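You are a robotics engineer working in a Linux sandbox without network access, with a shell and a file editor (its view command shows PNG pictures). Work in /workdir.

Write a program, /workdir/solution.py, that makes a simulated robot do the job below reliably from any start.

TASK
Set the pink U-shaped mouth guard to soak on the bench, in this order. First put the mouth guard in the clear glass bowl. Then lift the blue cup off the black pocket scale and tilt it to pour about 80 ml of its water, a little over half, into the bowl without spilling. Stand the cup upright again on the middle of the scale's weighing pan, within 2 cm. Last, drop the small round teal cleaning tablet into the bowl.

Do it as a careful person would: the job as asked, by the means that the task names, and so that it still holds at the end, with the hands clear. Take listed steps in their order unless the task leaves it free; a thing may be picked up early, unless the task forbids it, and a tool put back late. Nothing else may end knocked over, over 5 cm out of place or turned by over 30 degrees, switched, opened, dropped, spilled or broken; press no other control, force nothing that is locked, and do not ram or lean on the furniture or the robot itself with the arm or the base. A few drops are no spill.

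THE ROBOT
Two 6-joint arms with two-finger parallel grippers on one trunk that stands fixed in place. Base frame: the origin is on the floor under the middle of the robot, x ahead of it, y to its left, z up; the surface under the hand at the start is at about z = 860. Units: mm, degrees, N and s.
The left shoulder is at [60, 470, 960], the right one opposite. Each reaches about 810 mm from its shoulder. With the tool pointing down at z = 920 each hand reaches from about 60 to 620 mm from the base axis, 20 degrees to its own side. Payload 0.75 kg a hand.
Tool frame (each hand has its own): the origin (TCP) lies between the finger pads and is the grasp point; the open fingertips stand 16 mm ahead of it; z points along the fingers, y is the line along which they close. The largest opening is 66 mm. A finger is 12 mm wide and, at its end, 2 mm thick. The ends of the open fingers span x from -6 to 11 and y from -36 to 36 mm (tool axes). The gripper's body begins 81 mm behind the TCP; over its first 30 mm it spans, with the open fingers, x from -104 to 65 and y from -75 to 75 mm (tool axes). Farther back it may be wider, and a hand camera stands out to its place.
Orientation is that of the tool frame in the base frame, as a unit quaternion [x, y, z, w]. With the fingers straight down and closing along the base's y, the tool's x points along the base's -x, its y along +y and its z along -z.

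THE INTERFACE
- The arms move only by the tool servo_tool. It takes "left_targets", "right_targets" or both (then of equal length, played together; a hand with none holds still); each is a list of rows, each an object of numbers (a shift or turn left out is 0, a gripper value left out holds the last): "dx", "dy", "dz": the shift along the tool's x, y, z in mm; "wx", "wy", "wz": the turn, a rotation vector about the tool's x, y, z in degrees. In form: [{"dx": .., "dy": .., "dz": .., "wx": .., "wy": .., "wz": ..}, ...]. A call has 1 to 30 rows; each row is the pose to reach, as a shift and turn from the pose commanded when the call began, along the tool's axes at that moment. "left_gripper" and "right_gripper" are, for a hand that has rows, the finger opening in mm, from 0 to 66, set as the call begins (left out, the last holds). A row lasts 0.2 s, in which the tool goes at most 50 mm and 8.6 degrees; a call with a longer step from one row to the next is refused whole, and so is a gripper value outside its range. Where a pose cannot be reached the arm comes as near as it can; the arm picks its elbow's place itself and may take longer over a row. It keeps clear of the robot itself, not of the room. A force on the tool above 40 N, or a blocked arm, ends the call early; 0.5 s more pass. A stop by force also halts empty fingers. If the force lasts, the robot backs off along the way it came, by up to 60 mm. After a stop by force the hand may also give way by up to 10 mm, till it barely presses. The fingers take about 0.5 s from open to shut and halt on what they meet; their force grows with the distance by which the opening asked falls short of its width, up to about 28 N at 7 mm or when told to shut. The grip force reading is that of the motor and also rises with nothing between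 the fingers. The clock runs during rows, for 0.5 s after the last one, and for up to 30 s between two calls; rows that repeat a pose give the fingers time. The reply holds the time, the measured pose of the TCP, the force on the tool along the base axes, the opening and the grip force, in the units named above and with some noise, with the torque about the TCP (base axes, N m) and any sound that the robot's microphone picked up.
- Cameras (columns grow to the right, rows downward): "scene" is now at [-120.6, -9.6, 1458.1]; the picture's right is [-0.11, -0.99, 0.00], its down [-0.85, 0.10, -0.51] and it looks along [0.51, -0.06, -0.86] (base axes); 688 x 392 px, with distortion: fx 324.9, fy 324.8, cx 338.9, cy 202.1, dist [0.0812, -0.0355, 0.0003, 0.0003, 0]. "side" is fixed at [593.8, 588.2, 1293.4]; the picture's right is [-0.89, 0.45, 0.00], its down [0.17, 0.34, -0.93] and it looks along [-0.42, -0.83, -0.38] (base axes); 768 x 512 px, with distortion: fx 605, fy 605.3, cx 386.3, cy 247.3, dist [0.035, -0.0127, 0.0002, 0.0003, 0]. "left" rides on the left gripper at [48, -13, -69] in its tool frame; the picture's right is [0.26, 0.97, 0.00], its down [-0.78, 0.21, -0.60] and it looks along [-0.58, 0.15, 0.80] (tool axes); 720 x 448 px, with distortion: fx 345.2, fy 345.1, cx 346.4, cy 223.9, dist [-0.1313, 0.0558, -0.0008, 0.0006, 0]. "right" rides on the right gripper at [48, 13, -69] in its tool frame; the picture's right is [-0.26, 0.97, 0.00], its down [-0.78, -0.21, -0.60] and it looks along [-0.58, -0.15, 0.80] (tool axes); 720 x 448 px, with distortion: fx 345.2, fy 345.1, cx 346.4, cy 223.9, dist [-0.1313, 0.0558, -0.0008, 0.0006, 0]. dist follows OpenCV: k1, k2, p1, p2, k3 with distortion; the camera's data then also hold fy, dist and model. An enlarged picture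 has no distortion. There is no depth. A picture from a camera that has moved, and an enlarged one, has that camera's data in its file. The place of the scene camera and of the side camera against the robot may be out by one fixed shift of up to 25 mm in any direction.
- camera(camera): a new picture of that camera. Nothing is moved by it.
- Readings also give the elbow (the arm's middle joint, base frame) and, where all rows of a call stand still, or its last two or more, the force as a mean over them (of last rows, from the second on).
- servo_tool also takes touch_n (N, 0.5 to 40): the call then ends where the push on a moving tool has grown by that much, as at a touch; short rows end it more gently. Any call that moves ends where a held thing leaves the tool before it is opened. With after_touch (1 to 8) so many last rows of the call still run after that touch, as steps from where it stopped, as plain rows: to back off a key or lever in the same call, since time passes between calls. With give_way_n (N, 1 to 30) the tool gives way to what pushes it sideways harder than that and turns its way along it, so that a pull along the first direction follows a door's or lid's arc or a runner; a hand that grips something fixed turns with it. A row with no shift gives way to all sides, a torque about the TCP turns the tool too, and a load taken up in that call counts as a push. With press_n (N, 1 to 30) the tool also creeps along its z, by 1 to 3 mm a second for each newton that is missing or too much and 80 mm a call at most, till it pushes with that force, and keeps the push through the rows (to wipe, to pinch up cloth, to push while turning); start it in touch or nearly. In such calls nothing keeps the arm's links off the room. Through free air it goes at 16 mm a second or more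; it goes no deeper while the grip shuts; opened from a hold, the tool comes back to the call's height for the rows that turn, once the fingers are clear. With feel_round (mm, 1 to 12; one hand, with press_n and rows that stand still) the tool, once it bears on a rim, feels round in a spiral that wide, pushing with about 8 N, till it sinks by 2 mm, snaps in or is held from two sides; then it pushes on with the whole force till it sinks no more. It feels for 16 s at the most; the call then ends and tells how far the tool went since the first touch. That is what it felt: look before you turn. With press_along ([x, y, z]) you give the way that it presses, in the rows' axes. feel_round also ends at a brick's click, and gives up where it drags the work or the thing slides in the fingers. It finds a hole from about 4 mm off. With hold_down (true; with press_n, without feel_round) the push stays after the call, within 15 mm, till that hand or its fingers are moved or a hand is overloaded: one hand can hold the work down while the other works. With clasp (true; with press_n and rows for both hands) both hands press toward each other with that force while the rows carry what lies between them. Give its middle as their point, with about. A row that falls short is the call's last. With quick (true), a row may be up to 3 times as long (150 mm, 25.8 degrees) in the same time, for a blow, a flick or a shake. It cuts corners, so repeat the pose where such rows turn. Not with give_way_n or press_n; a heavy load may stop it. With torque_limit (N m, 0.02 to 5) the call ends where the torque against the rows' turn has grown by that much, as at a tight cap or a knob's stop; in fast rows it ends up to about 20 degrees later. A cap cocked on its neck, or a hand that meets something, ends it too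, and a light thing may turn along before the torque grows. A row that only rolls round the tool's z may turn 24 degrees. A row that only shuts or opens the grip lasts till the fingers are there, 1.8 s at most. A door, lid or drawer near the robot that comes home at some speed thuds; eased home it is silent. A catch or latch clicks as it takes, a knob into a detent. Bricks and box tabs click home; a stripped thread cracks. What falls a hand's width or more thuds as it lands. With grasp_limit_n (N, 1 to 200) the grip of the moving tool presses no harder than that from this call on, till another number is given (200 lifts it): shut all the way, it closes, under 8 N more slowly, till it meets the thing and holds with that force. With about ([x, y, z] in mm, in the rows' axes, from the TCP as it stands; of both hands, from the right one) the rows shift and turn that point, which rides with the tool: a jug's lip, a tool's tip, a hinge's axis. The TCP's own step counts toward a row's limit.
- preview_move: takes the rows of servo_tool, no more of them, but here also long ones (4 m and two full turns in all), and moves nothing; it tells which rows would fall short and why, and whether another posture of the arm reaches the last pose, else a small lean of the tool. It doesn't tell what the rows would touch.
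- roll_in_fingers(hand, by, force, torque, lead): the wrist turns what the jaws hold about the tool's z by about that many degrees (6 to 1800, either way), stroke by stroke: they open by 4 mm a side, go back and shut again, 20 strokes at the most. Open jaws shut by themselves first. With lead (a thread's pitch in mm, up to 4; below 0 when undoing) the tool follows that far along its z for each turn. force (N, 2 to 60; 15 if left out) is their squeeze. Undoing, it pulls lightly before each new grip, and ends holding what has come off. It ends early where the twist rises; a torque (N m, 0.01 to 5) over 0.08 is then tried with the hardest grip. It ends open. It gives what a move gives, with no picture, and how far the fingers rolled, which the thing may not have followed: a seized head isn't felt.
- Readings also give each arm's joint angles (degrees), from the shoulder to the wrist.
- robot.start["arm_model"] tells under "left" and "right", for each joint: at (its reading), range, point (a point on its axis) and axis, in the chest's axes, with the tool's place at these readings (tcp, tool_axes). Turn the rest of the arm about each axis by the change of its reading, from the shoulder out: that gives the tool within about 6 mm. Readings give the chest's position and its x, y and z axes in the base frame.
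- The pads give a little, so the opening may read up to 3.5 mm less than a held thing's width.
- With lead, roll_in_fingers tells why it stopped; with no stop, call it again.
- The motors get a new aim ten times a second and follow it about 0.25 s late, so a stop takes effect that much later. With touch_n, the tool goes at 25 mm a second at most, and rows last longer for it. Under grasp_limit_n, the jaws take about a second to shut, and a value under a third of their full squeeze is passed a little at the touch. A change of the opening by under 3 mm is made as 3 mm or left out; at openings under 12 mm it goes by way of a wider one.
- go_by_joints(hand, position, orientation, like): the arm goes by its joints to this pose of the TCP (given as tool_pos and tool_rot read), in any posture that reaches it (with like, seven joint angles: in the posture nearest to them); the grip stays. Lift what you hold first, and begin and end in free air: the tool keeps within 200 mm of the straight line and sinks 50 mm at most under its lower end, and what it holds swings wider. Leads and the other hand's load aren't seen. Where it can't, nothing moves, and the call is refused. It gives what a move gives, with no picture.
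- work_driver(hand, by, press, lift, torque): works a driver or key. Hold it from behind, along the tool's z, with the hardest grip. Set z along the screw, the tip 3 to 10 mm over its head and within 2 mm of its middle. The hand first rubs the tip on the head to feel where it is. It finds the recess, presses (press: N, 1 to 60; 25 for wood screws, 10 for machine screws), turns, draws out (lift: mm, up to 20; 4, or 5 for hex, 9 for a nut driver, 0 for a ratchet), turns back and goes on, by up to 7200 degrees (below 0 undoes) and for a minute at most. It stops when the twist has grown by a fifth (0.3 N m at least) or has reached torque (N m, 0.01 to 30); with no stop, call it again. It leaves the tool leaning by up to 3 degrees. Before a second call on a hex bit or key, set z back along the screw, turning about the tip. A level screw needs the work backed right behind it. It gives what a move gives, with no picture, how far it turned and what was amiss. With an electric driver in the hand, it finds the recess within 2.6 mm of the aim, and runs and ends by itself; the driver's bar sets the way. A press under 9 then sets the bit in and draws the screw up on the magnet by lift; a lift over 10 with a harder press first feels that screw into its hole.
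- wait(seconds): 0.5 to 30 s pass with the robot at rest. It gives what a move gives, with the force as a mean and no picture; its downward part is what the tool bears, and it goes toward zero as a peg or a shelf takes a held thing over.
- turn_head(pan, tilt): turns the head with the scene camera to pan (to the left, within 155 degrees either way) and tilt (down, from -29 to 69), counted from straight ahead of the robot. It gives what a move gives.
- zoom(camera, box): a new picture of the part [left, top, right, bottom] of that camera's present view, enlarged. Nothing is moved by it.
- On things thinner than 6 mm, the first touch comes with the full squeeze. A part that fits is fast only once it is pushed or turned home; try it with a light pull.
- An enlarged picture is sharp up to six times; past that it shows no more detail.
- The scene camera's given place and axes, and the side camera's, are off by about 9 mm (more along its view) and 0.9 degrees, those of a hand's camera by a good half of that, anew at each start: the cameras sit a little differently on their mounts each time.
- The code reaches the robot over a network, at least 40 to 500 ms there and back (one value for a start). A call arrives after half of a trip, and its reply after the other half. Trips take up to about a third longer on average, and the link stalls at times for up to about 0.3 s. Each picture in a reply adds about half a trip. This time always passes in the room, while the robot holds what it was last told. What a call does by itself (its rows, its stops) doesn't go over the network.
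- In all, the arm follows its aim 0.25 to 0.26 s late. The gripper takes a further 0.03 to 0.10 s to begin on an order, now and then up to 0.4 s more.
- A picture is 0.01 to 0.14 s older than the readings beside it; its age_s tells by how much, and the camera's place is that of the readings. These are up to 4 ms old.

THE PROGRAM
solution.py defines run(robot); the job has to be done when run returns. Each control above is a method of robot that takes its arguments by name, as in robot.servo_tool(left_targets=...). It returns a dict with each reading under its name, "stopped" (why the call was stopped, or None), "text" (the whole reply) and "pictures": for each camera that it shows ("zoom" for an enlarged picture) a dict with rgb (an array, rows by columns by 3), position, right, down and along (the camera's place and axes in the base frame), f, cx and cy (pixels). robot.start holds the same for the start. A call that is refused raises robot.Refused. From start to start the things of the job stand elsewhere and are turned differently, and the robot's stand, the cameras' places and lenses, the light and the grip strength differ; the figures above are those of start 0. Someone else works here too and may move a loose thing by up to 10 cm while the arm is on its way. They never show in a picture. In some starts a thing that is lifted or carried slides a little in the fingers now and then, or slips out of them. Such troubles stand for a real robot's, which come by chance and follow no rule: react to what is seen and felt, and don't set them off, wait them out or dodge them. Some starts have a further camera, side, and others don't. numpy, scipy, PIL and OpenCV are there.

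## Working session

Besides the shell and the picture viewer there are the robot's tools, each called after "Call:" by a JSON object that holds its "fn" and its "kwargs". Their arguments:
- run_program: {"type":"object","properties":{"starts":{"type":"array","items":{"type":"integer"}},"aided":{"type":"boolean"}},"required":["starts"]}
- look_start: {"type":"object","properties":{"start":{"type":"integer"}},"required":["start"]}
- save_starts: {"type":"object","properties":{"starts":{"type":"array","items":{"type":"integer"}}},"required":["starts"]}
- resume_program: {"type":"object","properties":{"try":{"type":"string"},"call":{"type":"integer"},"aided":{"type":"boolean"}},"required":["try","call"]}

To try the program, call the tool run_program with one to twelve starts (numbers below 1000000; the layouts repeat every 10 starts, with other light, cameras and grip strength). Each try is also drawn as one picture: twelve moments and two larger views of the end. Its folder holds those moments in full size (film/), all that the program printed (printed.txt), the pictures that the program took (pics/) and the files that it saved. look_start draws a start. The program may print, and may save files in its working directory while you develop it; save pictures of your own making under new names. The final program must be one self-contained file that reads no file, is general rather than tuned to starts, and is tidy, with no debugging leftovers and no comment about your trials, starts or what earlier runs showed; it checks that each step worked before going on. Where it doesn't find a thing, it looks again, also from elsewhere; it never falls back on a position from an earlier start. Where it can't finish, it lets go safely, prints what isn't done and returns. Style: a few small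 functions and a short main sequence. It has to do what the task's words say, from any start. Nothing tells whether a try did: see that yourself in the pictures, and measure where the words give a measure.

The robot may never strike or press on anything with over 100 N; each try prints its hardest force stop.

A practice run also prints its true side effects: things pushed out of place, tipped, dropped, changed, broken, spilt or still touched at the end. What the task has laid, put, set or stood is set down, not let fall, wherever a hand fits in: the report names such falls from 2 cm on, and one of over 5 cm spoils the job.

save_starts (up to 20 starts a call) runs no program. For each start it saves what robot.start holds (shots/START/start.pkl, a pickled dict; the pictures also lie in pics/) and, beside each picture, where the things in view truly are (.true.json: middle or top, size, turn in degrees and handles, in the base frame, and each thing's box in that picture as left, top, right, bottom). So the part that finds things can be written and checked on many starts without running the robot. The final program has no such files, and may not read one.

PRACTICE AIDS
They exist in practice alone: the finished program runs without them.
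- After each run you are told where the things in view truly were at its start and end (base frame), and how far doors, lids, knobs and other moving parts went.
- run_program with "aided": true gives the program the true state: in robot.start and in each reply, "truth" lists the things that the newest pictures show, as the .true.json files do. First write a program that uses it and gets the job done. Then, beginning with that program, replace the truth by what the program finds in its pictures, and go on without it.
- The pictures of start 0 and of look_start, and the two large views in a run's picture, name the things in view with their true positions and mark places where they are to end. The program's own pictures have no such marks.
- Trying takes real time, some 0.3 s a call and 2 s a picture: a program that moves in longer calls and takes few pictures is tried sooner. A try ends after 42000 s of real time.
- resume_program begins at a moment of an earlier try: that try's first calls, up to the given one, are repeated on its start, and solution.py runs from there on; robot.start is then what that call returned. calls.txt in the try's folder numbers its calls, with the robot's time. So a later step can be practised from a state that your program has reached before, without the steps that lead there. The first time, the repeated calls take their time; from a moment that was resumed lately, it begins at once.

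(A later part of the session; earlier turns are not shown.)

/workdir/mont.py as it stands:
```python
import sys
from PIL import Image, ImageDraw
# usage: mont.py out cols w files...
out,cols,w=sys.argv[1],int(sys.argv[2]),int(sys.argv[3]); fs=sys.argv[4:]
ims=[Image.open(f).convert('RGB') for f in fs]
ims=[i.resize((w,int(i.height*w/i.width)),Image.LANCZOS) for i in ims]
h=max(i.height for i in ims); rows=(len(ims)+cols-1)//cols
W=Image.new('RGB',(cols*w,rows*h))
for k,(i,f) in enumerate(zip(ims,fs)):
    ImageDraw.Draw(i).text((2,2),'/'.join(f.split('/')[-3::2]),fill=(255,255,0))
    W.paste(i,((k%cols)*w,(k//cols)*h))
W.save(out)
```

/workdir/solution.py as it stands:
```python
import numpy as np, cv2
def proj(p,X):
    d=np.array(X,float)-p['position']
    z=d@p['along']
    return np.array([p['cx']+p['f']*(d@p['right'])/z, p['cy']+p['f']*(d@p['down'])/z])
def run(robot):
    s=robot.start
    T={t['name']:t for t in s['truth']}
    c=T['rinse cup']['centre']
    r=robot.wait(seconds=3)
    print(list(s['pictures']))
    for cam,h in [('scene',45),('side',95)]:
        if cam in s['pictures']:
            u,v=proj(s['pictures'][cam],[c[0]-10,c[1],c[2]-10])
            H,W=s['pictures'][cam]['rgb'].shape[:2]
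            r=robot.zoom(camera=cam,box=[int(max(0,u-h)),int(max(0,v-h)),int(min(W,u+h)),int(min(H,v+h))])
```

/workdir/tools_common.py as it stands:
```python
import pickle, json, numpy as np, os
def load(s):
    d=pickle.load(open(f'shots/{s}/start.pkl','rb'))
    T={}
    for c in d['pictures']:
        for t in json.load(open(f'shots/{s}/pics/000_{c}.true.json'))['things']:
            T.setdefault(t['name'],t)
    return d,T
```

View /tmp/m.png

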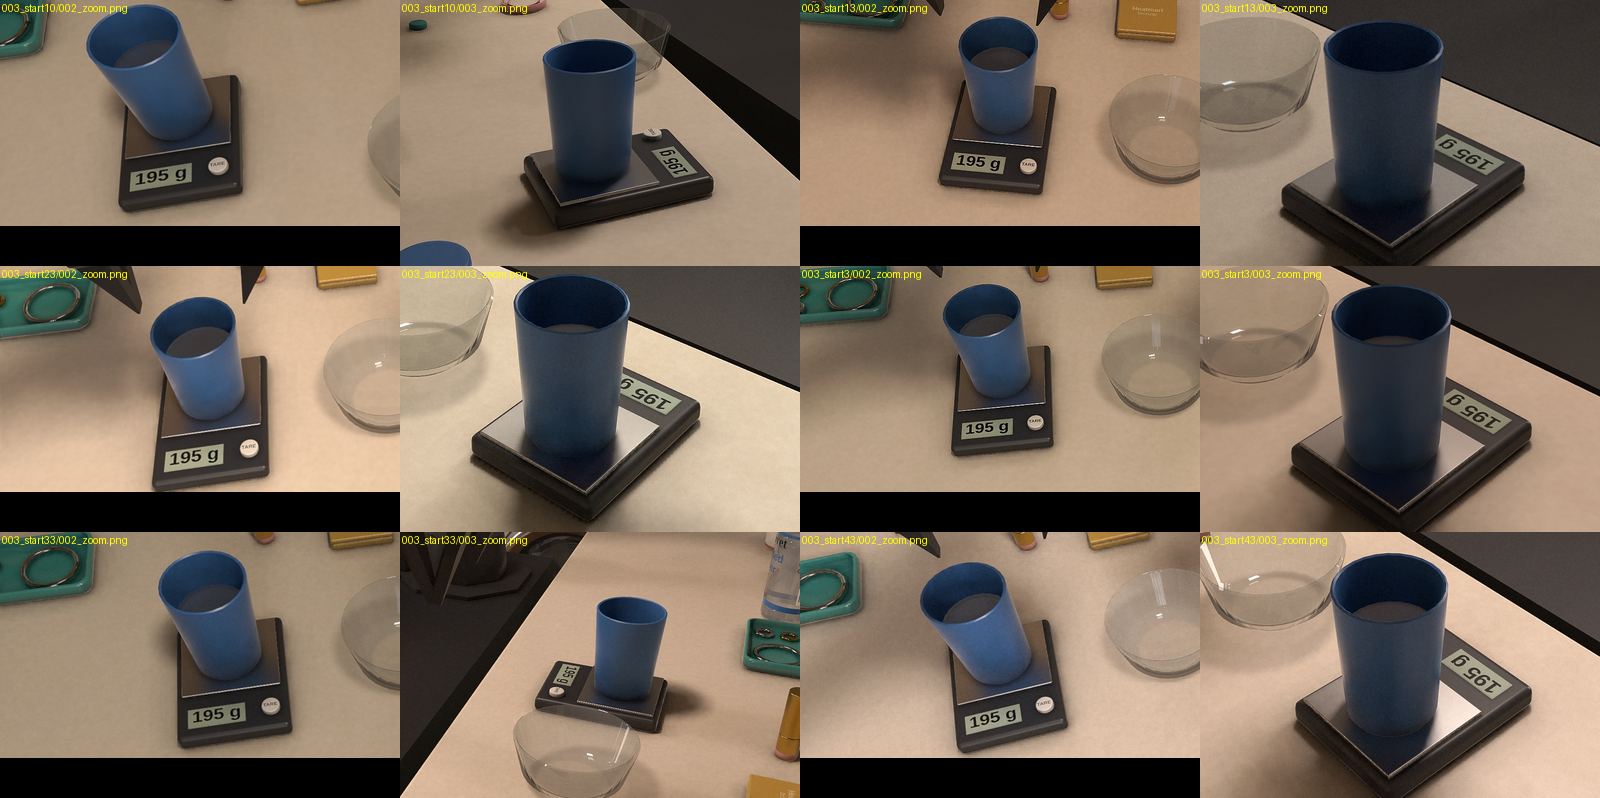

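```bash
cd /workdir; mkdir -p dev; cat > dev/lib0.py <<'E'
import numpy as np, cv2
from scipy.spatial.transform import Rotation as Rot, Slerp
np.set_printoptions(precision=1, suppress=True, linewidth=200)
UP=np.array([0,0,1.])
SH={'left':np.array([60,470,960.]),'right':np.array([60,-470,960.])}
def aim(az,pitch,roll=0):
    a,p=np.radians([az,pitch])
    z=np.array([np.cos(a)*np.cos(p),np.sin(a)*np.cos(p),-np.sin(p)])
    y=np.array([-np.sin(a),np.cos(a),0])
    return np.column_stack([np.cross(y,z),y,z])@Rot.from_euler('z',roll,degrees=True).as_matrix()
class Arm:
    def __init__(s,robot,side):
        s.robot,s.side=robot,side
        s.note(robot.start); s.p,s.R=s.pos.copy(),s.rot.copy()
    def note(s,r):
        s.r=r
        s.pos=np.array(r[s.side+'_tool_pos']); s.rot=Rot.from_quat(r[s.side+'_tool_rot']).as_matrix()
        s.width=r[s.side+'_width']; s.force=np.array(r[s.side+'_force']); s.q=np.array(r[s.side+'_joint angles'])
    def rows(s,poses):
        out=[]
        for p,R in poses:
            d=s.R.T@(p-s.p); w=Rot.from_matrix(s.R.T@R).as_rotvec(degrees=True)
            out.append(dict(zip(('dx','dy','dz','wx','wy','wz'),map(float,[*d,*w]))))
        return out
    def play(s,poses,grip=None,**kw):
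        for i in range(0,len(poses),30):
            part=poses[i:i+30]
            a={s.side+'_targets':s.rows(part)}
            if grip is not None: a[s.side+'_gripper']=grip
            r=s.robot.servo_tool(**a,**kw); s.note(r)
            if r['stopped']:
                print('STOP',r['stopped']); s.p,s.R=s.pos.copy(),s.rot.copy(); return r
            s.p,s.R=np.array(part[-1][0],float),part[-1][1]
        return r
    def move(s,p,R=None,step=30,turn=7,hold=0,**kw):
        p=np.array(p,float); R=s.R if R is None else R
        w=Rot.from_matrix(s.R.T@R).as_rotvec()
        n=int(max(1,np.ceil(np.linalg.norm(p-s.p)/step),np.ceil(np.degrees(np.linalg.norm(w))/turn)))
        poses=[(s.p+(p-s.p)*t,s.R@Rot.from_rotvec(w*t).as_matrix()) for t in np.arange(1,n+1)/n]
        return s.play(poses+[poses[-1]]*hold,**kw)
    def show(s,tag=''):
        print(tag,'t',s.r['time'],'cmd',s.p,'err',s.pos-s.p,'roterr',Rot.from_matrix(s.rot@s.R.T).as_rotvec(degrees=True),'q',s.q,'F',s.force,'w',s.width,s.r[s.side+'_grip_force'])
def proj(p,X):
    d=np.array(X,float)-p['position']
    z=d@p['along']
    return np.array([p['cx']+p['f']*(d@p['right'])/z, p['cy']+p['f']*(d@p['down'])/z])
E
cat > dev/e1.py <<'E'
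def run(robot):
    s=robot.start
    T={t['name']:t for t in s['truth']}
    c=np.array(T['rinse cup']['centre']); c[2]=899
    L=Arm(robot,'left'); Rr=Arm(robot,'right')
    r=L.move(L.p+[0,0,5]); print(r['text']); print(r.keys(), r['pictures'].keys())
    print(robot.preview_move(left_targets=[{'dz':-900}]))
    for w in (66,40,20,0):
        L.move(L.p,hold=3,grip=w); L.show(); robot.camera(camera='left'); robot.zoom(camera='left',box=[180,60,540,285])
    R=aim(-65,30)
    p=c-R[:,2]*120+[0,0,20]
    r=robot.go_by_joints(hand='left',position=list(p+[0,0,100]),orientation=list(Rot.from_matrix(R).as_quat())); print(r['text'])
    L.note(r); L.p,L.R=p+[0,0,100],R; L.show('joints')
    L.move(p,grip=66); L.show('pre')
    robot.camera(camera='left'); robot.camera(camera='side'); robot.camera(camera='scene')
    for ax in range(3):
        for d in (1,1,1,1,1,1,-1,-1,-1,-1,-1,-1,-1,-1,-1,-1,-1,-1,6):
            L.move(L.p+R[:,ax]*d); print(ax,d,R.T@(L.p-p),R.T@(L.pos-p),L.q,L.force)
    L.note(robot.wait(seconds=3)); L.show('wait')
E
cat dev/lib0.py dev/e1.py > solution.py
```

```text
(no output)
```

Call:
{"fn": "run_program", "kwargs": {"starts": [0], "aided": true}}

```text
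start 0: the program ran to its end; ended at 99 s after 77 calls; force stops 0; side effects: none; picture: runs/004_start0/film.png
truly, at the start (base frame, mm): mouth guard middle [326.0, -324.0, 865.0], turned 149.0 degrees; glass blending bowl middle [308.0, -86.0, 885.0], turned 104.0 degrees; rinse cup middle [424.0, 125.0, 927.0], turned -95.0 degrees; pocket scale pan top [424.0, 125.0, 879.0], turned -95.0 degrees; cleaning tablet middle [454.0, -318.0, 864.0], turned 163.0 degrees; tare button middle [357.0, 96.0, 879.0], slid to -0.0 (shut 0.0, open 3.0); pocket scale middle [404.0, 126.0, 869.0], turned -95.0 degrees; battery test button middle [541.0, -335.0, 883.0], slid to -0.0 (shut 0.0, open 3.0); sunday morning lid middle [518.0, -427.0, 884.0], turned to -0.0 degrees (shut 0.0, open 110.0); monday morning lid middle [515.0, -453.0, 884.0], turned to -0.0 degrees (shut 0.0, open 110.0); battery tester middle [575.0, -315.0, 877.0], turned -95.0 degrees; tuesday morning lid middle [513.0, -479.0, 884.0], turned to -0.0 degrees (shut 0.0, open 110.0); lipstick cap middle [589.0, 70.0, 910.0], turned -95.0 degrees; wednesday morning lid middle [511.0, -505.0, 884.0], turned to -0.0 degrees (shut 0.0, open 110.0); lipstick middle [589.0, 70.0, 893.0], turned -95.0 degrees; morning pill organizer middle [513.0, -506.0, 871.0], turned -95.0 degrees
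truly, at the end (base frame, mm): mouth guard middle [326.0, -324.0, 865.0], turned 149.0 degrees; glass blending bowl middle [308.0, -86.0, 885.0], turned 104.0 degrees; rinse cup middle [424.0, 125.0, 927.0], turned -95.0 degrees; pocket scale pan top [424.0, 125.0, 879.0], turned -95.0 degrees; cleaning tablet middle [454.0, -318.0, 864.0], turned 163.0 degrees; pocket scale middle [404.0, 126.0, 869.0], turned -95.0 degrees; tare button middle [357.0, 96.0, 879.0], slid to -0.0 (shut 0.0, open 3.0); bangle middle [599.0, 288.0, 867.0], turned -95.0 degrees; jewelry dish middle [601.0, 310.0, 868.0], turned -95.0 degrees; lipstick cap middle [589.0, 70.0, 910.0], turned -95.0 degrees; lipstick middle [589.0, 70.0, 893.0], turned -95.0 degrees; gold ring middle [616.0, 349.0, 866.0], turned -95.0 degrees; distilled water bottle middle [621.0, 428.0, 943.0], turned -95.0 degrees; distilled water bottle cap middle [621.0, 428.0, 1021.0], turned -95.0 degrees; comb middle [669.0, 123.0, 862.0], turned -5.0 degrees; battery test button middle [541.0, -335.0, 883.0], slid to -0.0 (shut 0.0, open 3.0)
truly, parts that move: tare button slides from 0 (shut) to 3 (open) mm: -0 at the start, -0 to -0 on the way, -0 at the end; battery test button slides from 0 (shut) to 3 (open) mm: -0 at the start, -0 to -0 on the way, -0 at the end; sunday morning lid turns from 0 (shut) to 110 (open) degrees: -0 at the start, -0 to -0 on the way, -0 at the end; monday morning lid turns from 0 (shut) to 110 (open) degrees: -0 at the start, -0 to -0 on the way, -0 at the end; tuesday morning lid turns from 0 (shut) to 110 (open) degrees: -0 at the start, -0 to -0 on the way, -0 at the end; wednesday morning lid turns from 0 (shut) to 110 (open) degrees: -0 at the start, -0 to -0 on the way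, -0 at the end; battery contact spring slides from 0 (shut) to 3 (open) mm: -0 at the start, -0 to -0 on the way, -0 at the end
   0.   134.5   89.1   36.7 -114.5] [10.7 -1.7 -0.8]
1 -1 [ 0. -5.  0.] [ 6.5 -3.2  3.9] [  21.4   -5.2    0.   134.5   89.1   36.7 -114.5] [11.1 -1.4 -0.7]
1 -1 [ 0. -6.  0.] [ 7.8 -4.7  4.2] [  21.6   -5.2    0.   134.7   89.3   36.5 -114.7] [11.9 -1.7 -1.4]
1 6 [ 0. -0.  0.] [ 9.2 -2.7  2.9] [  21.1   -5.2    0.   134.7   88.8   36.6 -114.7] [-5.  0. -4.]
2 1 [ 0. -0.  1.] [ 9.2 -2.7  2.9] [  21.1   -5.2    0.   134.7   88.8   36.7 -114.7] [-4.6  0.8 -1.1]
2 1 [ 0. -0.  2.] [ 8.6 -2.4  2.9] [  21.1   -5.2    0.   134.7   89.1   36.7 -114.9] [-8.8  4.2  0.5]
2 1 [ 0. -0.  3.] [ 8.6 -2.4  2.9] [  21.1   -5.2    0.   134.7   89.1   36.7 -114.9] [-8.4  4.4 -0.3]
2 1 [ 0. -0.  4.] [ 6.4 -2.   3.5] [  21.2   -5.2    0.   134.5   89.3   36.7 -115. ] [-11.5   6.7   1.5]
2 1 [ 0. -0.  5.] [ 6.3 -2.9  4.3] [  21.4   -5.1    0.   134.4   89.5   36.7 -115.1] [-12.1   8.    0.6]
2 1 [ 0. -0.  6.] [ 6.5 -2.6  5. ] [  21.4   -4.9    0.   134.4   89.6   36.6 -115.2] [-10.8   7.8   1.6]
2 -1 [ 0. -0.  5.] [ 6.8 -2.5  5.1] [  21.4   -4.9    0.   134.4   89.6   36.6 -115.2] [-9.6  4.6 -0.5]
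2 -1 [ 0. -0.  4.] [ 6.8 -2.5  5.1] [  21.4   -4.9    0.   134.4   89.6   36.6 -115.2] [-8.5  3.8 -0.1]
2 -1 [ 0. -0.  3.] [ 7.3 -2.8  5.1] [  21.4   -4.9    0.   134.4   89.3   36.6 -115.2] [-6.9  1.1 -2.6]
2 -1 [ 0. -0.  2.] [ 7.3 -2.8  5.1] [  21.4   -4.9    0.   134.4   89.3   36.6 -115.2] [-6.2  0.7 -2.6]
2 -1 [ 0. -0.  1.] [ 7.9 -1.8  4.6] [  21.2   -4.9    0.   134.4   89.1   36.6 -115. ] [-3.4 -0.5 -2.6]
2 -1 [ 0. -0.  0.] [ 9.2 -1.3  3.9] [  21.    -4.9    0.   134.4   88.5   36.8 -114.5] [-0.5 -2.  -3.8]
2 -1 [ 0. -0. -1.] [ 9.4 -1.1  3.7] [  20.9   -4.9    0.   134.4   88.4   36.8 -114.5] [ 1.7 -1.8 -5. ]
2 -1 [ 0. -0. -2.] [ 9.7 -1.2  3.7] [  20.9   -4.9    0.   134.4   88.3   36.8 -114.3] [ 4.4 -4.9 -6.1]
2 -1 [ 0. -0. -3.] [10.7 -0.6  2.9] [  20.7   -4.9    0.   134.4   87.9   37.  -113.9] [ 7.7 -5.9 -7. ]
2 -1 [ 0. -0. -4.] [10.2  0.   2.3] [  20.5   -5.     0.   134.4   87.9   37.1 -113.9] [10.5 -7.3 -5.1]
2 -1 [ 0. -0. -5.] [10.2  0.   2.3] [  20.5   -5.     0.   134.4   87.9   37.1 -113.9] [11.4 -6.7 -5.8]
2 -1 [ 0. -0. -6.] [9.1 0.4 0.8] [  20.4   -5.2    0.   134.4   87.6   37.2 -113.8] [12.5 -7.  -4. ]
2 6 [ 0. -0. -0.] [ 6.4 -1.3  2. ] [  20.8   -5.3    0.   134.4   88.6   37.1 -114.5] [-0.3  3.1  0.8]
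wait t 98.5 cmd [380.1 219.2 979. ] err [-1.7  0.6 -6.4] roterr [ 0.6  1.  -0. ] q [  20.9   -5.3    0.   134.4   88.7   37.1 -114.5] F [-1.2  3.1  1.3] w 65.9 0.0
```

```bash
cd /workdir; cut -c1-420 runs/004_start0/printed.txt | head -80; ls runs/004_start0/pics/*.png | tr '\n' ' '; python3 mont.py /tmp/m.png 3 600 $(ls runs/004_start0/pics/*.png | grep -v 000_)
```

```text
time: 1.1
left_tool_pos: [280.2, 74.2, 1122.1]
left_tool_rot: [0.001, 1.0, 0.005, -0.003]
left_force: [-12.7, 21.1, -16.1]
left_moment: [-0.28, -0.26, 0.0]
left_width: 65.9
left_grip_force: 0.1
left_joint angles: [60.9, 24.3, 0.0, 43.7, 0.1, 112.8, 60.8]
left_elbow: [145.9, 314.8, 1209.1]
right_tool_pos: [324.9, -264.2, 1116.4]
right_tool_rot: [-0.001, 1.0, -0.004, -0.004]
right_force: [-0.6, -0.9, -0.6]
right_moment: [0.19, -0.26, 0.02]
right_width: 65.9
right_grip_force: 0.1
right_joint angles: [37.9, -3.2, 0.0, 83.0, -0.1, 100.9, 37.8]
right_elbow: [93.9, -443.9, 1263.1]
left joints allow a turn about the tool's z of: [230.0, -110.0]
chest position: [-0.0, 0.0, 959.9]
chest axes: [[1.0, 0.0, 0.0], [0.0, 1.0, 0.0], [0.0, 0.0, 1.0]]
head pan, tilt: [-6.4, 59.2]
dict_keys(['stopped', 'text', 'time', 'left_tool_pos', 'left_tool_rot', 'left_force', 'left_moment', 'left_width', 'left_grip_force', 'left_joint angles', 'left_elbow', 'right_tool_pos', 'right_tool_rot', 'right_force', 'right_moment', 'right_width', 'right_grip_force', 'right_joint angles', 'right_elbow', "left joints allow a turn about the tool's z of", 'chest position', 'chest axes', 'head pan, tilt', 'truth', 'pi
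{'stopped': None, 'text': 'left hand would fall short: row 1 (row 1: joint 5 at its end (1 is at the shoulder); short by 867.0 mm and 0.0 degrees; no clear posture reaches the last pose from here)', 'left hand would fall short': 'row 1 (row 1: joint 5 at its end (1 is at the shoulder); short by 867.0 mm and 0.0 degrees; no clear posture reaches the last pose from here)', 'truth': [{'name': 'mouth guard', 'centre': [3
 t 3.4 cmd [ 281.6   72.2 1119.9] err [-1.5  2.   2.4] roterr [-0.1  0.   0. ] q [ 60.9  24.3   0.   43.7   0.1 112.9  60.8] F [-12.8  20.8 -17.9] w 65.9 0.0
 t 7.1 cmd [ 281.6   72.2 1119.9] err [-1.6  1.9  2.4] roterr [-0.1  0.1  0. ] q [ 60.9  24.3   0.   43.7   0.2 112.9  60.8] F [-11.1  20.1 -15.4] w 40.0 0.1
 t 10.6 cmd [ 281.6   72.2 1119.9] err [-0.9  1.7  2.4] roterr [-0.2  0.   0. ] q [ 60.9  24.2   0.   43.7   0.  112.7  60.8] F [-0.3  0.8  2. ] w 20.0 0.0
 t 14.3 cmd [ 281.6   72.2 1119.9] err [-1.1  1.6  2.4] roterr [-0.2  0.   0. ] q [ 60.9  24.3   0.   43.7   0.1 112.7  60.8] F [ -9.9  17.5 -13.3] w 0.0 22.0
time: 19.0
left_tool_pos: [381.8, 216.6, 1067.9]
left_tool_rot: [0.466, 0.738, -0.272, 0.406]
left_force: [14.1, -4.4, 2.6]
left_moment: [0.04, 0.21, -0.36]
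left_width: 0.0
left_grip_force: 22.0
left_joint angles: [21.1, -13.9, 0.0, 121.9, 62.7, 42.7, -81.1]
left_elbow: [46.9, 475.0, 1265.9]
right_tool_pos: [324.9, -264.2, 1116.4]
right_tool_rot: [-0.001, 1.0, -0.004, -0.004]
right_force: [-1.2, -0.3, -1.5]
right_moment: [0.21, -0.24, -0.02]
right_width: 65.9
right_grip_force: 0.0
right_joint angles: [37.9, -3.2, 0.0, 83.0, -0.1, 100.9, 37.8]
right_elbow: [93.9, -443.9, 1263.1]
chest position: [-0.0, 0.0, 959.9]
chest axes: [[1.0, 0.0, 0.0], [0.0, 1.0, 0.0], [0.0, 0.0, 1.0]]
head pan, tilt: [-6.4, 59.2]
joints t 19.0 cmd [ 380.1  219.2 1079. ] err [  1.7  -2.6 -11.1] roterr [ 0.8  1.8 -0.3] q [ 21.1 -13.9   0.  121.9  62.7  42.7 -81.1] F [14.1 -4.4  2.6] w 0.0 22.0
pre t 20.9 cmd [380.1 219.2 979. ] err [-0.6  0.   1.3] roterr [ 0.3 -0.1 -0.4] q [  20.8   -6.1    0.   133.8   88.    37.3 -114.1] F [ 3.  -0.2  5.4] w 65.9 0.1
0 1 [ 1.  0. -0.] [ 0.6 -0.3  0. ] [  20.8   -5.8    0.   133.9   88.4   37.2 -114.5] [ 0.8 -1.4  6.5]
0 1 [ 2.  0. -0.] [ 1.2 -0.6 -0. ] [  20.8   -5.8    0.   134.1   88.8   37.2 -114.9] [2.6 0.1 7.5]
0 1 [ 3.  0. -0.] [ 1.7 -0.8  0.1] [  20.8   -5.8    0.   134.3   89.    37.2 -115.2] [ 1.9 -0.2  7.2]
0 1 [ 4.  0. -0.] [ 3.2 -1.1  0.5] [  20.8   -5.7    0.   134.5   89.5   37.2 -115.7] [ 2.  -0.5  6.5]
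0 1 [ 5.  0. -0.] [ 4.5 -0.8  0.2] [  20.6   -5.7    0.   134.6   89.5   37.2 -115.9] [ 2.5 -1.1  6.9]
0 1 [ 6.  0. -0.] [ 5.2 -0.7  0.2] [  20.6   -5.6    0.   134.7   89.7   37.2 -116.3] [ 2.5 -2.2  6.7]
0 -1 [ 5.  0. -0.] [ 5.7 -0.2  0.3] [  20.5   -5.6    0.   134.7   89.7   37.2 -116.3] [-1.3 -0.6  4.4]
0 -1 [ 4.  0. -0.] [ 5.8 -0.2  0.2] [  20.5   -5.5    0.   134.7   89.7   37.2 -116.3] [-2.7  1.2  3.1]
0 -1 [ 3.  0. -0.] [ 6.3 -0.5  0.2] [  20.5   -5.5    0.   134.7   89.3   37.2 -115.6] [-3.7  2.9  0.5]
0 -1 [ 2.  0. -0.] [ 6.3 -0.5  0.2] [  20.5   -5.5    0.   134.7   89.3   37.2 -115.6] [-3.3  3.2  0.5]
0 -1 [ 1.  0. -0.] [ 7.2 -1.4  0.6] [  20.6   -5.5    0.   134.7   88.9   37.2 -115. ] [-4.4  4.1 -2.2]
0 -1 [0. 0. 0.] [ 7.1 -1.8  0.7] [  20.7   -5.5    0.   134.7   88.9   37.2 -114.9] [-4.6  4.  -0.6]
0 -1 [-1. -0.  0.] [ 8.1 -2.7  1.1] [  20.8   -5.5    0.   134.7   88.4   37.1 -114.3] [-8.2  4.1 -3.5]
0 -1 [-2. -0.  0.] [ 7.8 -2.9  1.4] [  20.9   -5.5    0.   134.6   88.1   37.1 -113.9] [-6.8  5.1 -4.8]
0 -1 [-3. -0.  0.] [ 6.1 -2.3  1.4] [  20.9   -5.5    0.   134.4   88.    37.  -113.7] [-7.8  5.6 -3.5]
0 -1 [-4. -0.  0.] [ 5.7 -2.4  1.6] [  21.    -5.5    0.   134.3   87.8   37.  -113.3] [-6.8  4.7 -5.6]
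0 -1 [-5. -0.  0.] [ 5.3 -2.6  1.8] [  21.1   -5.5    0.   134.2   87.7   36.9 -113.2] [-6.2  4.9 -4. ]
0 -1 [-6. -0.  0.] [ 4.8 -2.9  2. ] [  21.2   -5.5    0.   134.1   87.4   36.8 -112.7] [-5.5  4.8 -5.6]
0 6 [ 0. -0.  0.] [ 3.6 -1.   1.5] [  21.    -5.5    0.   134.1   88.3   36.8 -114.1] [ 1.9 -1.5  2.8]
1 1 [0. 1. 0.] [3.5 0.1 1.1] [  20.8   -5.5    0.   134.1   88.3   36.9 -114.3] [-1.6 -1.6  3.4]
1 1 [0. 2. 0.] [3.6 0.3 0.9] [  20.8   -5.5    0.   134.1   88.3   36.9 -114.3] [-4.4 -0.5  1.4]
1 1 [0. 3. 0.] [4.  0.7 0.5] [  20.7   -5.5    0.   134.1   88.3   37.  -114.3] [-9.7  1.3  1.1]
1 1 [0. 4. 0.] [ 4.3  1.8 -0.1] [  20.4   -5.5    0.   134.1   88.2   37.2 -114.3] [-8.9  1.5  1.5]
1 1 [0. 5. 0.] [ 4.9  2.4 -0.3] [  20.2   -5.5    0.   134.1   88.1   37.3 -114.3] [-10.7   1.2   0.4]
1 1 [0. 6. 0.] [ 6.2  3.3 -0.2] [  20.    -5.3    0.   134.1   88.    37.5 -114.3] [-12.7   2.2  -0.4]
1 -1 [0. 5. 0.] [6.7 3.3 0. ] [  20.    -5.2    0.   134.1   88.    37.5 -114.3] [-9.6  4.2  0.4]
1 -1 [0. 4. 0.] [6.7 3.3 0. ] [  20.    -5.2    0.   134.1   88.    37.5 -114.3] [-4.9  1.2 -0.2]
1 -1 [0. 3. 0.] [6.  2.1 0.5] [  20.2   -5.2    0.   134.1   88.    37.5 -114.3] [-5.7  4.5  1. ]
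1 -1 [0. 2. 0.] [5.8 1.  1.2] [  20.4   -5.2    0.   134.1   88.2   37.4 -114.3] [0.9 1.8 1. ]
1 -1 [0. 1. 0.] [5.5 0.6 1.8] [  20.6   -5.2    0.   134.1   88.3   37.2 -114.3] [1.5 2.5 0.7]
1 -1 [ 0. -0.  0.] [ 5.  -0.7  2.7] [  20.9   -5.2    0.   134.1   88.5   37.  -114.3] [6.3 0.6 0.9]
runs/004_start0/pics/000_left.png runs/004_start0/pics/000_right.png runs/004_start0/pics/000_scene.png runs/004_start0/pics/000_side.png runs/004_start0/pics/004_left.png runs/004_start0/pics/005_zoom.png runs/004_start0/pics/008_left.png runs/004_start0/pics/009_zoom.png runs/004_start0/pics/011_left.png runs/004_start0/pics/012_zoom.png runs/004_start0/pics/015_left.png runs/004_start0/pics/016_zoom.png runs/004_start0/pics/020_left.png runs/004_start0/pics/021_side.png runs/004_start0/pics/022_scene.png 
```

View /tmp/m.png

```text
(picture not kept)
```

```bash
cd /workdir; cat > dev/pnp0.py <<'E'
import sys; sys.path.insert(0,'/workdir')
from tools_common import *
import cv2
from scipy.optimize import least_squares
from scipy.spatial.transform import Rotation as Rot
np.set_printoptions(precision=1, suppress=True, linewidth=200)
def project(p,R,t,X):
    c=(X-t)@R
    K=np.array([[p['f'],0,p['cx']],[0,p['fy'],p['cy']],[0,0,1]])
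    return cv2.projectPoints(c.reshape(-1,1,3),np.zeros(3),np.zeros(3),K,p['dist'])[0].reshape(-1,2)
def ring(c,r,z):
    a=np.linspace(0,2*np.pi,48); return np.column_stack([c[0]+r*np.cos(a),c[1]+r*np.sin(a),np.full(48,z)])
def model(t):
    n=t['name']; c=t.get('centre')
    if n=='cleaning tablet': return np.vstack([ring(c,10,860),ring(c,10,868)])
    if n=='glass blending bowl': return np.vstack([ring(c,58,911),ring(c,44,864)])
    if n=='rinse cup': return np.vstack([ring(c,36,974),ring(c,30,880)])
    if n=='tare button': return np.vstack([ring(c,8,876),ring(c,8,881)])
    if n=='lipstick cap': return np.vstack([ring(c,10.5,886),ring(c,10.5,933)])
for s in range(20):
    d,T=load(s)
    for cam in ('scene','left','right'):
        p=d['pictures'][cam]; H,W=p['rgb'].shape[:2]
        th=json.load(open(f'shots/{s}/pics/000_{cam}.true.json'))['things']
        R0=np.column_stack([p['right'],p['down'],p['along']]); t0=p['position']
        items=[(model(t),np.array(t['box'],float)) for t in th if 'box' in t and model(t) is not None]
        cen=[(np.array(t['centre']),np.array(t['box'],float)) for t in th if t['name'] in('mouth guard','battery test button')]
        def res(x):
            R=Rot.from_rotvec(x[:3],degrees=True).as_matrix()@R0; t=t0+x[3:]
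            out=[]
            for X,b in items:
                uv=project(p,R,t,X); m=np.r_[uv.min(0),uv.max(0)]
                ok=np.array([b[0]>1,b[1]>1,b[2]<W-2,b[3]<H-2])
                out+=list((m-b+[0,0,0,0])*ok)
            for X,b in cen:
                out+=list(0.5*(project(p,R,t,X[None])[0]-(b[:2]+b[2:])/2))
            return np.r_[out,x[:3]/10,x[3:]/30]
        f=least_squares(res,np.zeros(6),loss='cauchy',f_scale=2)
        x=f.x
        if cam!='scene':
            tcp=np.array(d[cam+'_tool_pos']); e=Rot.from_rotvec(x[:3],degrees=True).apply(tcp-t0)+t0+x[3:]-tcp
        else: e=''
        if s<12: print(s,cam,len(items),len(cen),'rot',x[:3],'pos',x[3:],'tcp',e,'med',round(np.median(abs(f.fun[:-6])),1))
E
python3 dev/pnp0.py
```

```text
0 scene 5 2 rot [-0.4 -0.  -0.4] pos [  3.9   5.5 -13.1] tcp  med 0.2Traceback (most recent call last):
  File "/workdir/dev/pnp0.py", line 27, in <module>
    cen=[(np.array(t['centre']),np.array(t['box'],float)) for t in th if t['name'] in('mouth guard','battery test button')]
                                         ~^^^^^^^
KeyError: 'box'
```

```bash
cd /workdir; sed -i "s/for t in th if t\['name'\] in('mouth guard'/for t in th if 'box' in t and t['name'] in('mouth guard'/" dev/pnp0.py; python3 dev/pnp0.py
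```

```text
0 scene 5 2 rot [-0.4 -0.  -0.4] pos [  3.9   5.5 -13.1] tcp  med 0.2
0 left 4 0 rot [-1.2  1.3 -0.1] pos [-3.8 -4.1 -1.4] tcp [-5.4 -5.7 -2.7] med 0.4
0 right 2 2 rot [ 5.6 -0.1  6.1] pos [ -0.2 -45.9   3.8] tcp [  0.8 -33.8   3.2] med 0.2
1 scene 5 1 rot [-0.  -1.2 -0.4] pos [-29.1  -4.5 -18.9] tcp  med 0.5
1 left 5 1 rot [-1.9 -0.9 -0.4] pos [ -5.2  -0.9 -10.2] tcp [-4.  -3.5 -9.9] med 0.4
1 right 2 2 rot [3.6 0.9 2.4] pos [-6.4 -1.4 -6.1] tcp [-7.1  5.  -7.4] med 0.7
2 scene 5 2 rot [0.3 0.2 1. ] pos [ -3.8   0.4 -11.1] tcp  med 0.3
2 left 4 0 rot [-2.9 -1.3  3.5] pos [-4.3  1.1 -3.8] tcp [-3.5  0.4 -3.4] med 0.3
2 right 4 2 rot [ 1.2  5.2 -0.3] pos [11.6 -3.2  8. ] tcp [ 5.  -1.9  3.7] med 0.8
3 scene 5 2 rot [0.2 0.1 0.5] pos [-10.9  -7.4 -17.9] tcp  med 0.3
3 left 4 1 rot [ 1.2  1.4 -0.1] pos [6.1 2.7 1.8] tcp [4.3 4.1 0.9] med 0.6
3 right 4 2 rot [ 6.1  2.6 -1.7] pos [-2.8  1.9  7.7] tcp [-6.3  8.1  4.5] med 0.5
4 scene 5 2 rot [-0.5 -0.1 -0.5] pos [-10.1  -8.9  11.8] tcp  med 0.3
4 left 5 0 rot [-1.3 -1.2 -0.1] pos [-9.8 -4.1  9.7] tcp [-8.4 -5.8 10.4] med 0.6
4 right 3 2 rot [ 1.2  1.2 -1.6] pos [3.5 0.4 1.9] tcp [1.7 0.6 0.6] med 0.4
5 scene 5 2 rot [-0.6 -0.2 -1.4] pos [ 3.4  0.2 -9.1] tcp  med 0.3
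5 left 4 1 rot [-1.2  0.8 -3. ] pos [-2.5 -0.4  6.3] tcp [-2.9 -4.3  5.4] med 0.4
5 right 4 2 rot [ 1.1 -2.2  0.5] pos [-8.6  1.2  0.7] tcp [-5.9  2.8  2.3] med 0.8
6 scene 5 1 rot [-0.6 -1.1 -0.4] pos [ 12.   17.1 -27.3] tcp  med 0.4
6 left 4 1 rot [-2.7  0.6 -2. ] pos [-8.1  5.  14.4] tcp [-8.5  0.  13.4] med 0.7
6 right 4 2 rot [0.1 1.5 0.5] pos [1.5 8.4 1.3] tcp [-0.2  8.9  0.1] med 0.4
7 scene 5 1 rot [-1.5  0.1 -0.5] pos [  9.7  11.6 -18.1] tcp  med 0.3
7 left 5 1 rot [-1.1  0.3  0.8] pos [ 0.7 -0.5  2.1] tcp [ 0.1 -1.3  1.6] med 0.5
7 right 4 2 rot [ 1.2 -2.6  2.5] pos [-7.9  8.1 -3.1] tcp [-4.3 11.6 -1.1] med 0.7
8 scene 5 2 rot [ 0.4  0.3 -0.4] pos [  8.4 -12.3 -12.2] tcp  med 0.4
8 left 5 0 rot [ 3.6 -1.4 -0.1] pos [ 3.   0.6 -3.7] tcp [ 4.7  5.  -1.6] med 0.5
8 right 5 2 rot [ 1.7  0.3 -6.3] pos [ 5.5  3.4 -2.6] tcp [ 3.5  0.2 -3.2] med 1.0
9 scene 4 1 rot [0.5 0.3 0.4] pos [  2.9   4.2 -14.2] tcp  med 0.3
9 left 4 1 rot [ 1.3  0.8 -0.4] pos [-3.1 -0.9  4.9] tcp [-4.   0.4  4.5] med 0.4
9 right 5 2 rot [ 0.1  3.6 -0.3] pos [ 5.1 -1.6 12. ] tcp [ 0.5 -1.7  9.1] med 0.7
10 scene 3 2 rot [-0.5  1.  -0.1] pos [  5.7 -11.  -17.4] tcp  med 0.2
10 left 1 0 rot [-0.9 -2.  -1.6] pos [-0.6  0.6  1. ] tcp [ 2.2 -1.8  2.6] med 0.2
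10 right 2 2 rot [-0.8  0.8  4. ] pos [-3.1  0.  12. ] tcp [-3.2  2.4 11.5] med 0.4
11 scene 5 1 rot [-0.4 -0.3 -0.4] pos [-12.8  13.   -2.4] tcp  med 0.3
11 left 5 1 rot [-1.7 -0.2 -0.6] pos [-7.7 -5.8  5.2] tcp [-7.2 -8.5  5. ] med 0.4
11 right 3 2 rot [3.8 1.4 0.3] pos [-7.1 -0.2 12.9] tcp [-8.8  4.7 10.9] med 0.5
```

```bash
cd /workdir; cat > dev/e2.py <<'E'
def zoom_at(robot,pic,cam,X,half):
    u,v=proj(pic,X); z=(np.array(X)-pic['position'])@pic['along']; h=half*pic['f']/z
    H,W=pic['rgb'].shape[:2]
    return robot.zoom(camera=cam,box=[float(max(0,u-h)),float(max(0,v-h)),float(min(W,u+h)),float(min(H,v+h))])['pictures']['zoom']
def run(robot):
    s=robot.start
    T={t['name']:t for t in s['truth']}
    L=Arm(robot,'left'); Rr=Arm(robot,'right')
    L.move([300,470,1150],aim(0,90))
    # gripper seen from its side by the head camera
    cam=s['pictures']['scene']['position']
    P=np.array([280,-30,1080.]); v=(P-cam)/np.linalg.norm(P-cam)
    z=np.array([0,1.,0]); z-=v*(z@v); z/=np.linalg.norm(z)
    for y in (v,np.cross(v,z)):
        R=np.column_stack([np.cross(y,z),y,z])
        if R[2,0]>0: R=R@np.diag([-1,-1,1.])
        Rr.move(P+z*50,R,grip=12); Rr.show()
        pic=robot.camera(camera='scene')['pictures']['scene']
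        zoom_at(robot,pic,'scene',P-z*10,120)
    g=np.array(T['mouth guard']['centre']); 
    for pitch,h in ((110,90),(90,40),(62,40)):
        Rr.move([g[0],g[1],1050],aim(25,pitch),grip=66)
        Rr.move(g+[0,0,h]); Rr.show()
        pic=robot.camera(camera='right')['pictures']['right']
        zoom_at(robot,pic,'right',g,45)
    b=np.array(T['glass blending bowl']['centre'])
    Rr.move([g[0],g[1],1050])
    for pitch,h in ((90,120),(62,70)):
        Rr.move(b+[0,0,h],aim(50,pitch)); Rr.show()
        pic=robot.camera(camera='right')['pictures']['right']
    Rr.move([300,-470,1150],aim(0,90))
    pic=robot.turn_head(pan=0,tilt=48)['pictures']
    print(pic.keys())
    pic=robot.camera(camera='scene')['pictures']['scene']
    for n in ('glass blending bowl','rinse cup','mouth guard'):
        zoom_at(robot,pic,'scene',T[n]['centre'],85)
E
cat dev/lib0.py dev/e2.py > solution.py
```

```text
(no output)
```

Call:
{"fn": "run_program", "kwargs": {"starts": [3], "aided": true}}

```text
start 3: the program ran to its end; ended at 34 s after 30 calls; force stops 0; side effects: none; picture: runs/005_start3/film.png
truly, at the start (base frame, mm): mouth guard middle [353.0, -203.0, 865.0], turned 67.0 degrees; glass blending bowl middle [356.0, -58.0, 885.0], turned -16.0 degrees; rinse cup middle [373.0, 105.0, 927.0], turned -90.0 degrees; pocket scale pan top [373.0, 105.0, 879.0], turned -90.0 degrees; cleaning tablet middle [325.0, -291.0, 864.0], turned 6.0 degrees; tare button middle [309.0, 71.0, 879.0], slid to -0.0 (shut 0.0, open 3.0); pocket scale middle [353.0, 105.0, 869.0], turned -90.0 degrees; lipstick cap middle [543.0, 66.0, 910.0], turned -90.0 degrees; lipstick middle [543.0, 66.0, 893.0], turned -90.0 degrees; bronzer compact lid middle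 [543.0, -34.0, 872.0], turned to -0.0 degrees (shut 0.0, open 120.0); battery test button middle [531.0, -341.0, 883.0], slid to -0.0 (shut 0.0, open 3.0); bronzer compact middle [543.0, -34.0, 864.0], turned -90.0 degrees; battery tester middle [563.0, -319.0, 877.0], turned -90.0 degrees; battery contact spring middle [592.0, -293.0, 887.0], slid to -0.0 (shut 0.0, open 3.0); sunday morning lid middle [516.0, -435.0, 884.0], turned to -0.0 degrees (shut 0.0, open 110.0); bangle middle [532.0, 284.0, 867.0], turned -90.0 degrees
truly, at the end (base frame, mm): mouth guard middle [353.0, -203.0, 865.0], turned 67.0 degrees; glass blending bowl middle [356.0, -58.0, 885.0], turned -16.0 degrees; rinse cup middle [373.0, 105.0, 927.0], turned -90.0 degrees; pocket scale pan top [373.0, 105.0, 879.0], turned -90.0 degrees; cleaning tablet middle [325.0, -291.0, 864.0], turned 6.0 degrees; distilled water bottle cap middle [542.0, 426.0, 1021.0], turned -90.0 degrees; distilled water bottle middle [542.0, 426.0, 943.0], turned -90.0 degrees; monday morning lid middle [516.0, -462.0, 884.0], turned to -0.0 degrees (shut 0.0, open 110.0); tuesday morning lid middle [516.0, -488.0, 884.0], turned to -0.0 degrees (shut 0.0, open 110.0); sunday morning lid middle [516.0, -435.0, 884.0], turned to -0.0 degrees (shut 0.0, open 110.0); wednesday morning lid middle [516.0, -514.0, 884.0], turned to -0.0 degrees (shut 0.0, open 110.0); thursday morning lid middle [516.0, -541.0, 884.0], turned to -0.0 degrees (shut 0.0, open 110.0); friday morning lid middle [516.0, -567.0, 884.0], turned to -0.0 degrees (shut 0.0, open 110.0); morning pill organizer middle [518.0, -514.0, 871.0], turned -90.0 degrees; saturday morning lid middle [516.0, -594.0, 884.0], turned to -0.0 degrees (shut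 0.0, open 110.0); press-on nail strip middle [532.0, 536.0, 866.0], turned -90.0 degrees
truly, parts that move: tare button slides from 0 (shut) to 3 (open) mm: -0 at the start, -0 to -0 on the way, -0 at the end; bronzer compact lid turns from 0 (shut) to 120 (open) degrees: -0 at the start, -0 to -0 on the way, -0 at the end; battery test button slides from 0 (shut) to 3 (open) mm: -0 at the start, -0 to -0 on the way, -0 at the end; battery contact spring slides from 0 (shut) to 3 (open) mm: -0 at the start, -0 to -0 on the way, -0 at the end; sunday morning lid turns from 0 (shut) to 110 (open) degrees: -0 at the start, -0 to -0 on the way, -0 at the end; top middle bench drawer slides from 0 (shut) to 359 (open) mm: 0 at the start, 0 to 0 on the way, 0 at the end; monday morning lid turns from 0 (shut) to 110 (open) degrees: -0 at the start, -0 to -0 on the way, -0 at the end; tuesday morning lid turns from 0 (shut) to 110 (open) degrees: -0 at the start, -0 to -0 on the way, -0 at the end
 t 6.8 cmd [ 281.2   20.  1078.9] err [-0.7 -3.7 -0.7] roterr [-0.8 -0.2 -0.3] q [ 53.2   8.9   0.  113.6 125.3  44.8 -92.5] F [ -7.9 -11.7   0. ] w 12.0 0.0
 t 10.1 cmd [ 281.2   20.  1078.9] err [-1.6 -1.  -0.1] roterr [-0.6  6.6  0.1] q [  53.3    9.4    0.   113.   125.    45.2 -175.4] F [ -8.9 -12.6   0. ] w 12.0 0.0
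 t 16.4 cmd [ 353. -203.  955.] err [-11.7   0.6   0.4] roterr [ 0.5  6.4 -0.1] q [ 39.   24.3   0.   80.    9.  100.   13.2] F [3.4 2.4 6.9] w 65.5 0.1
 t 19.7 cmd [ 353. -203.  905.] err [-16.8   0.    0.8] roterr [ 0.5  6.2 -0.2] q [ 41.7  13.8   0.  102.4   4.9  68.2  14.9] F [4.1 2.8 6.6] w 65.5 0.0
 t 23.2 cmd [ 353. -203.  905.] err [-18.6   0.5   2. ] roterr [ 0.5  6.4 -0.1] q [ 47.2   0.1   0.  124.  -10.   34.3  30.2] F [3.1 1.4 6.3] w 65.5 0.1
 t 26.7 cmd [ 356.  -58. 1005.] err [-6.3 -3.2 -5.9] roterr [-0.2  6.5 -0.5] q [52.7 33.6  0.  52.4  5.1 98.1  3.6] F [-15.1 -19.6  -8.7] w 65.5 0.0
 t 28.1 cmd [356. -58. 955.] err [-12.5  -0.4 -18.6] roterr [-1.4  7.8 -0.1] q [54.3 17.   0.  94.2  4.  46.6  3.4] F [11.3 13.6 -0.3] w 65.5 0.1
dict_keys([])
```

```bash
cd /workdir; d=$(ls -d runs/*_start3 | tail -1); echo $d; ls $d/pics/*.png | xargs -n1 basename | tr '\n' ' '; python3 mont.py /tmp/m.png 3 600 $(ls $d/pics/*.png | grep -v 000_ | grep -v -e 003_scene -e 006_scene)
```

```text
runs/005_start3
000_left.png 000_right.png 000_scene.png 000_side.png 004_scene.png 005_zoom.png 007_scene.png 008_zoom.png 012_right.png 013_zoom.png 016_right.png 017_zoom.png 021_right.png 022_zoom.png 026_right.png 028_right.png 032_scene.png 033_zoom.png 034_zoom.png 035_zoom.png 
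```

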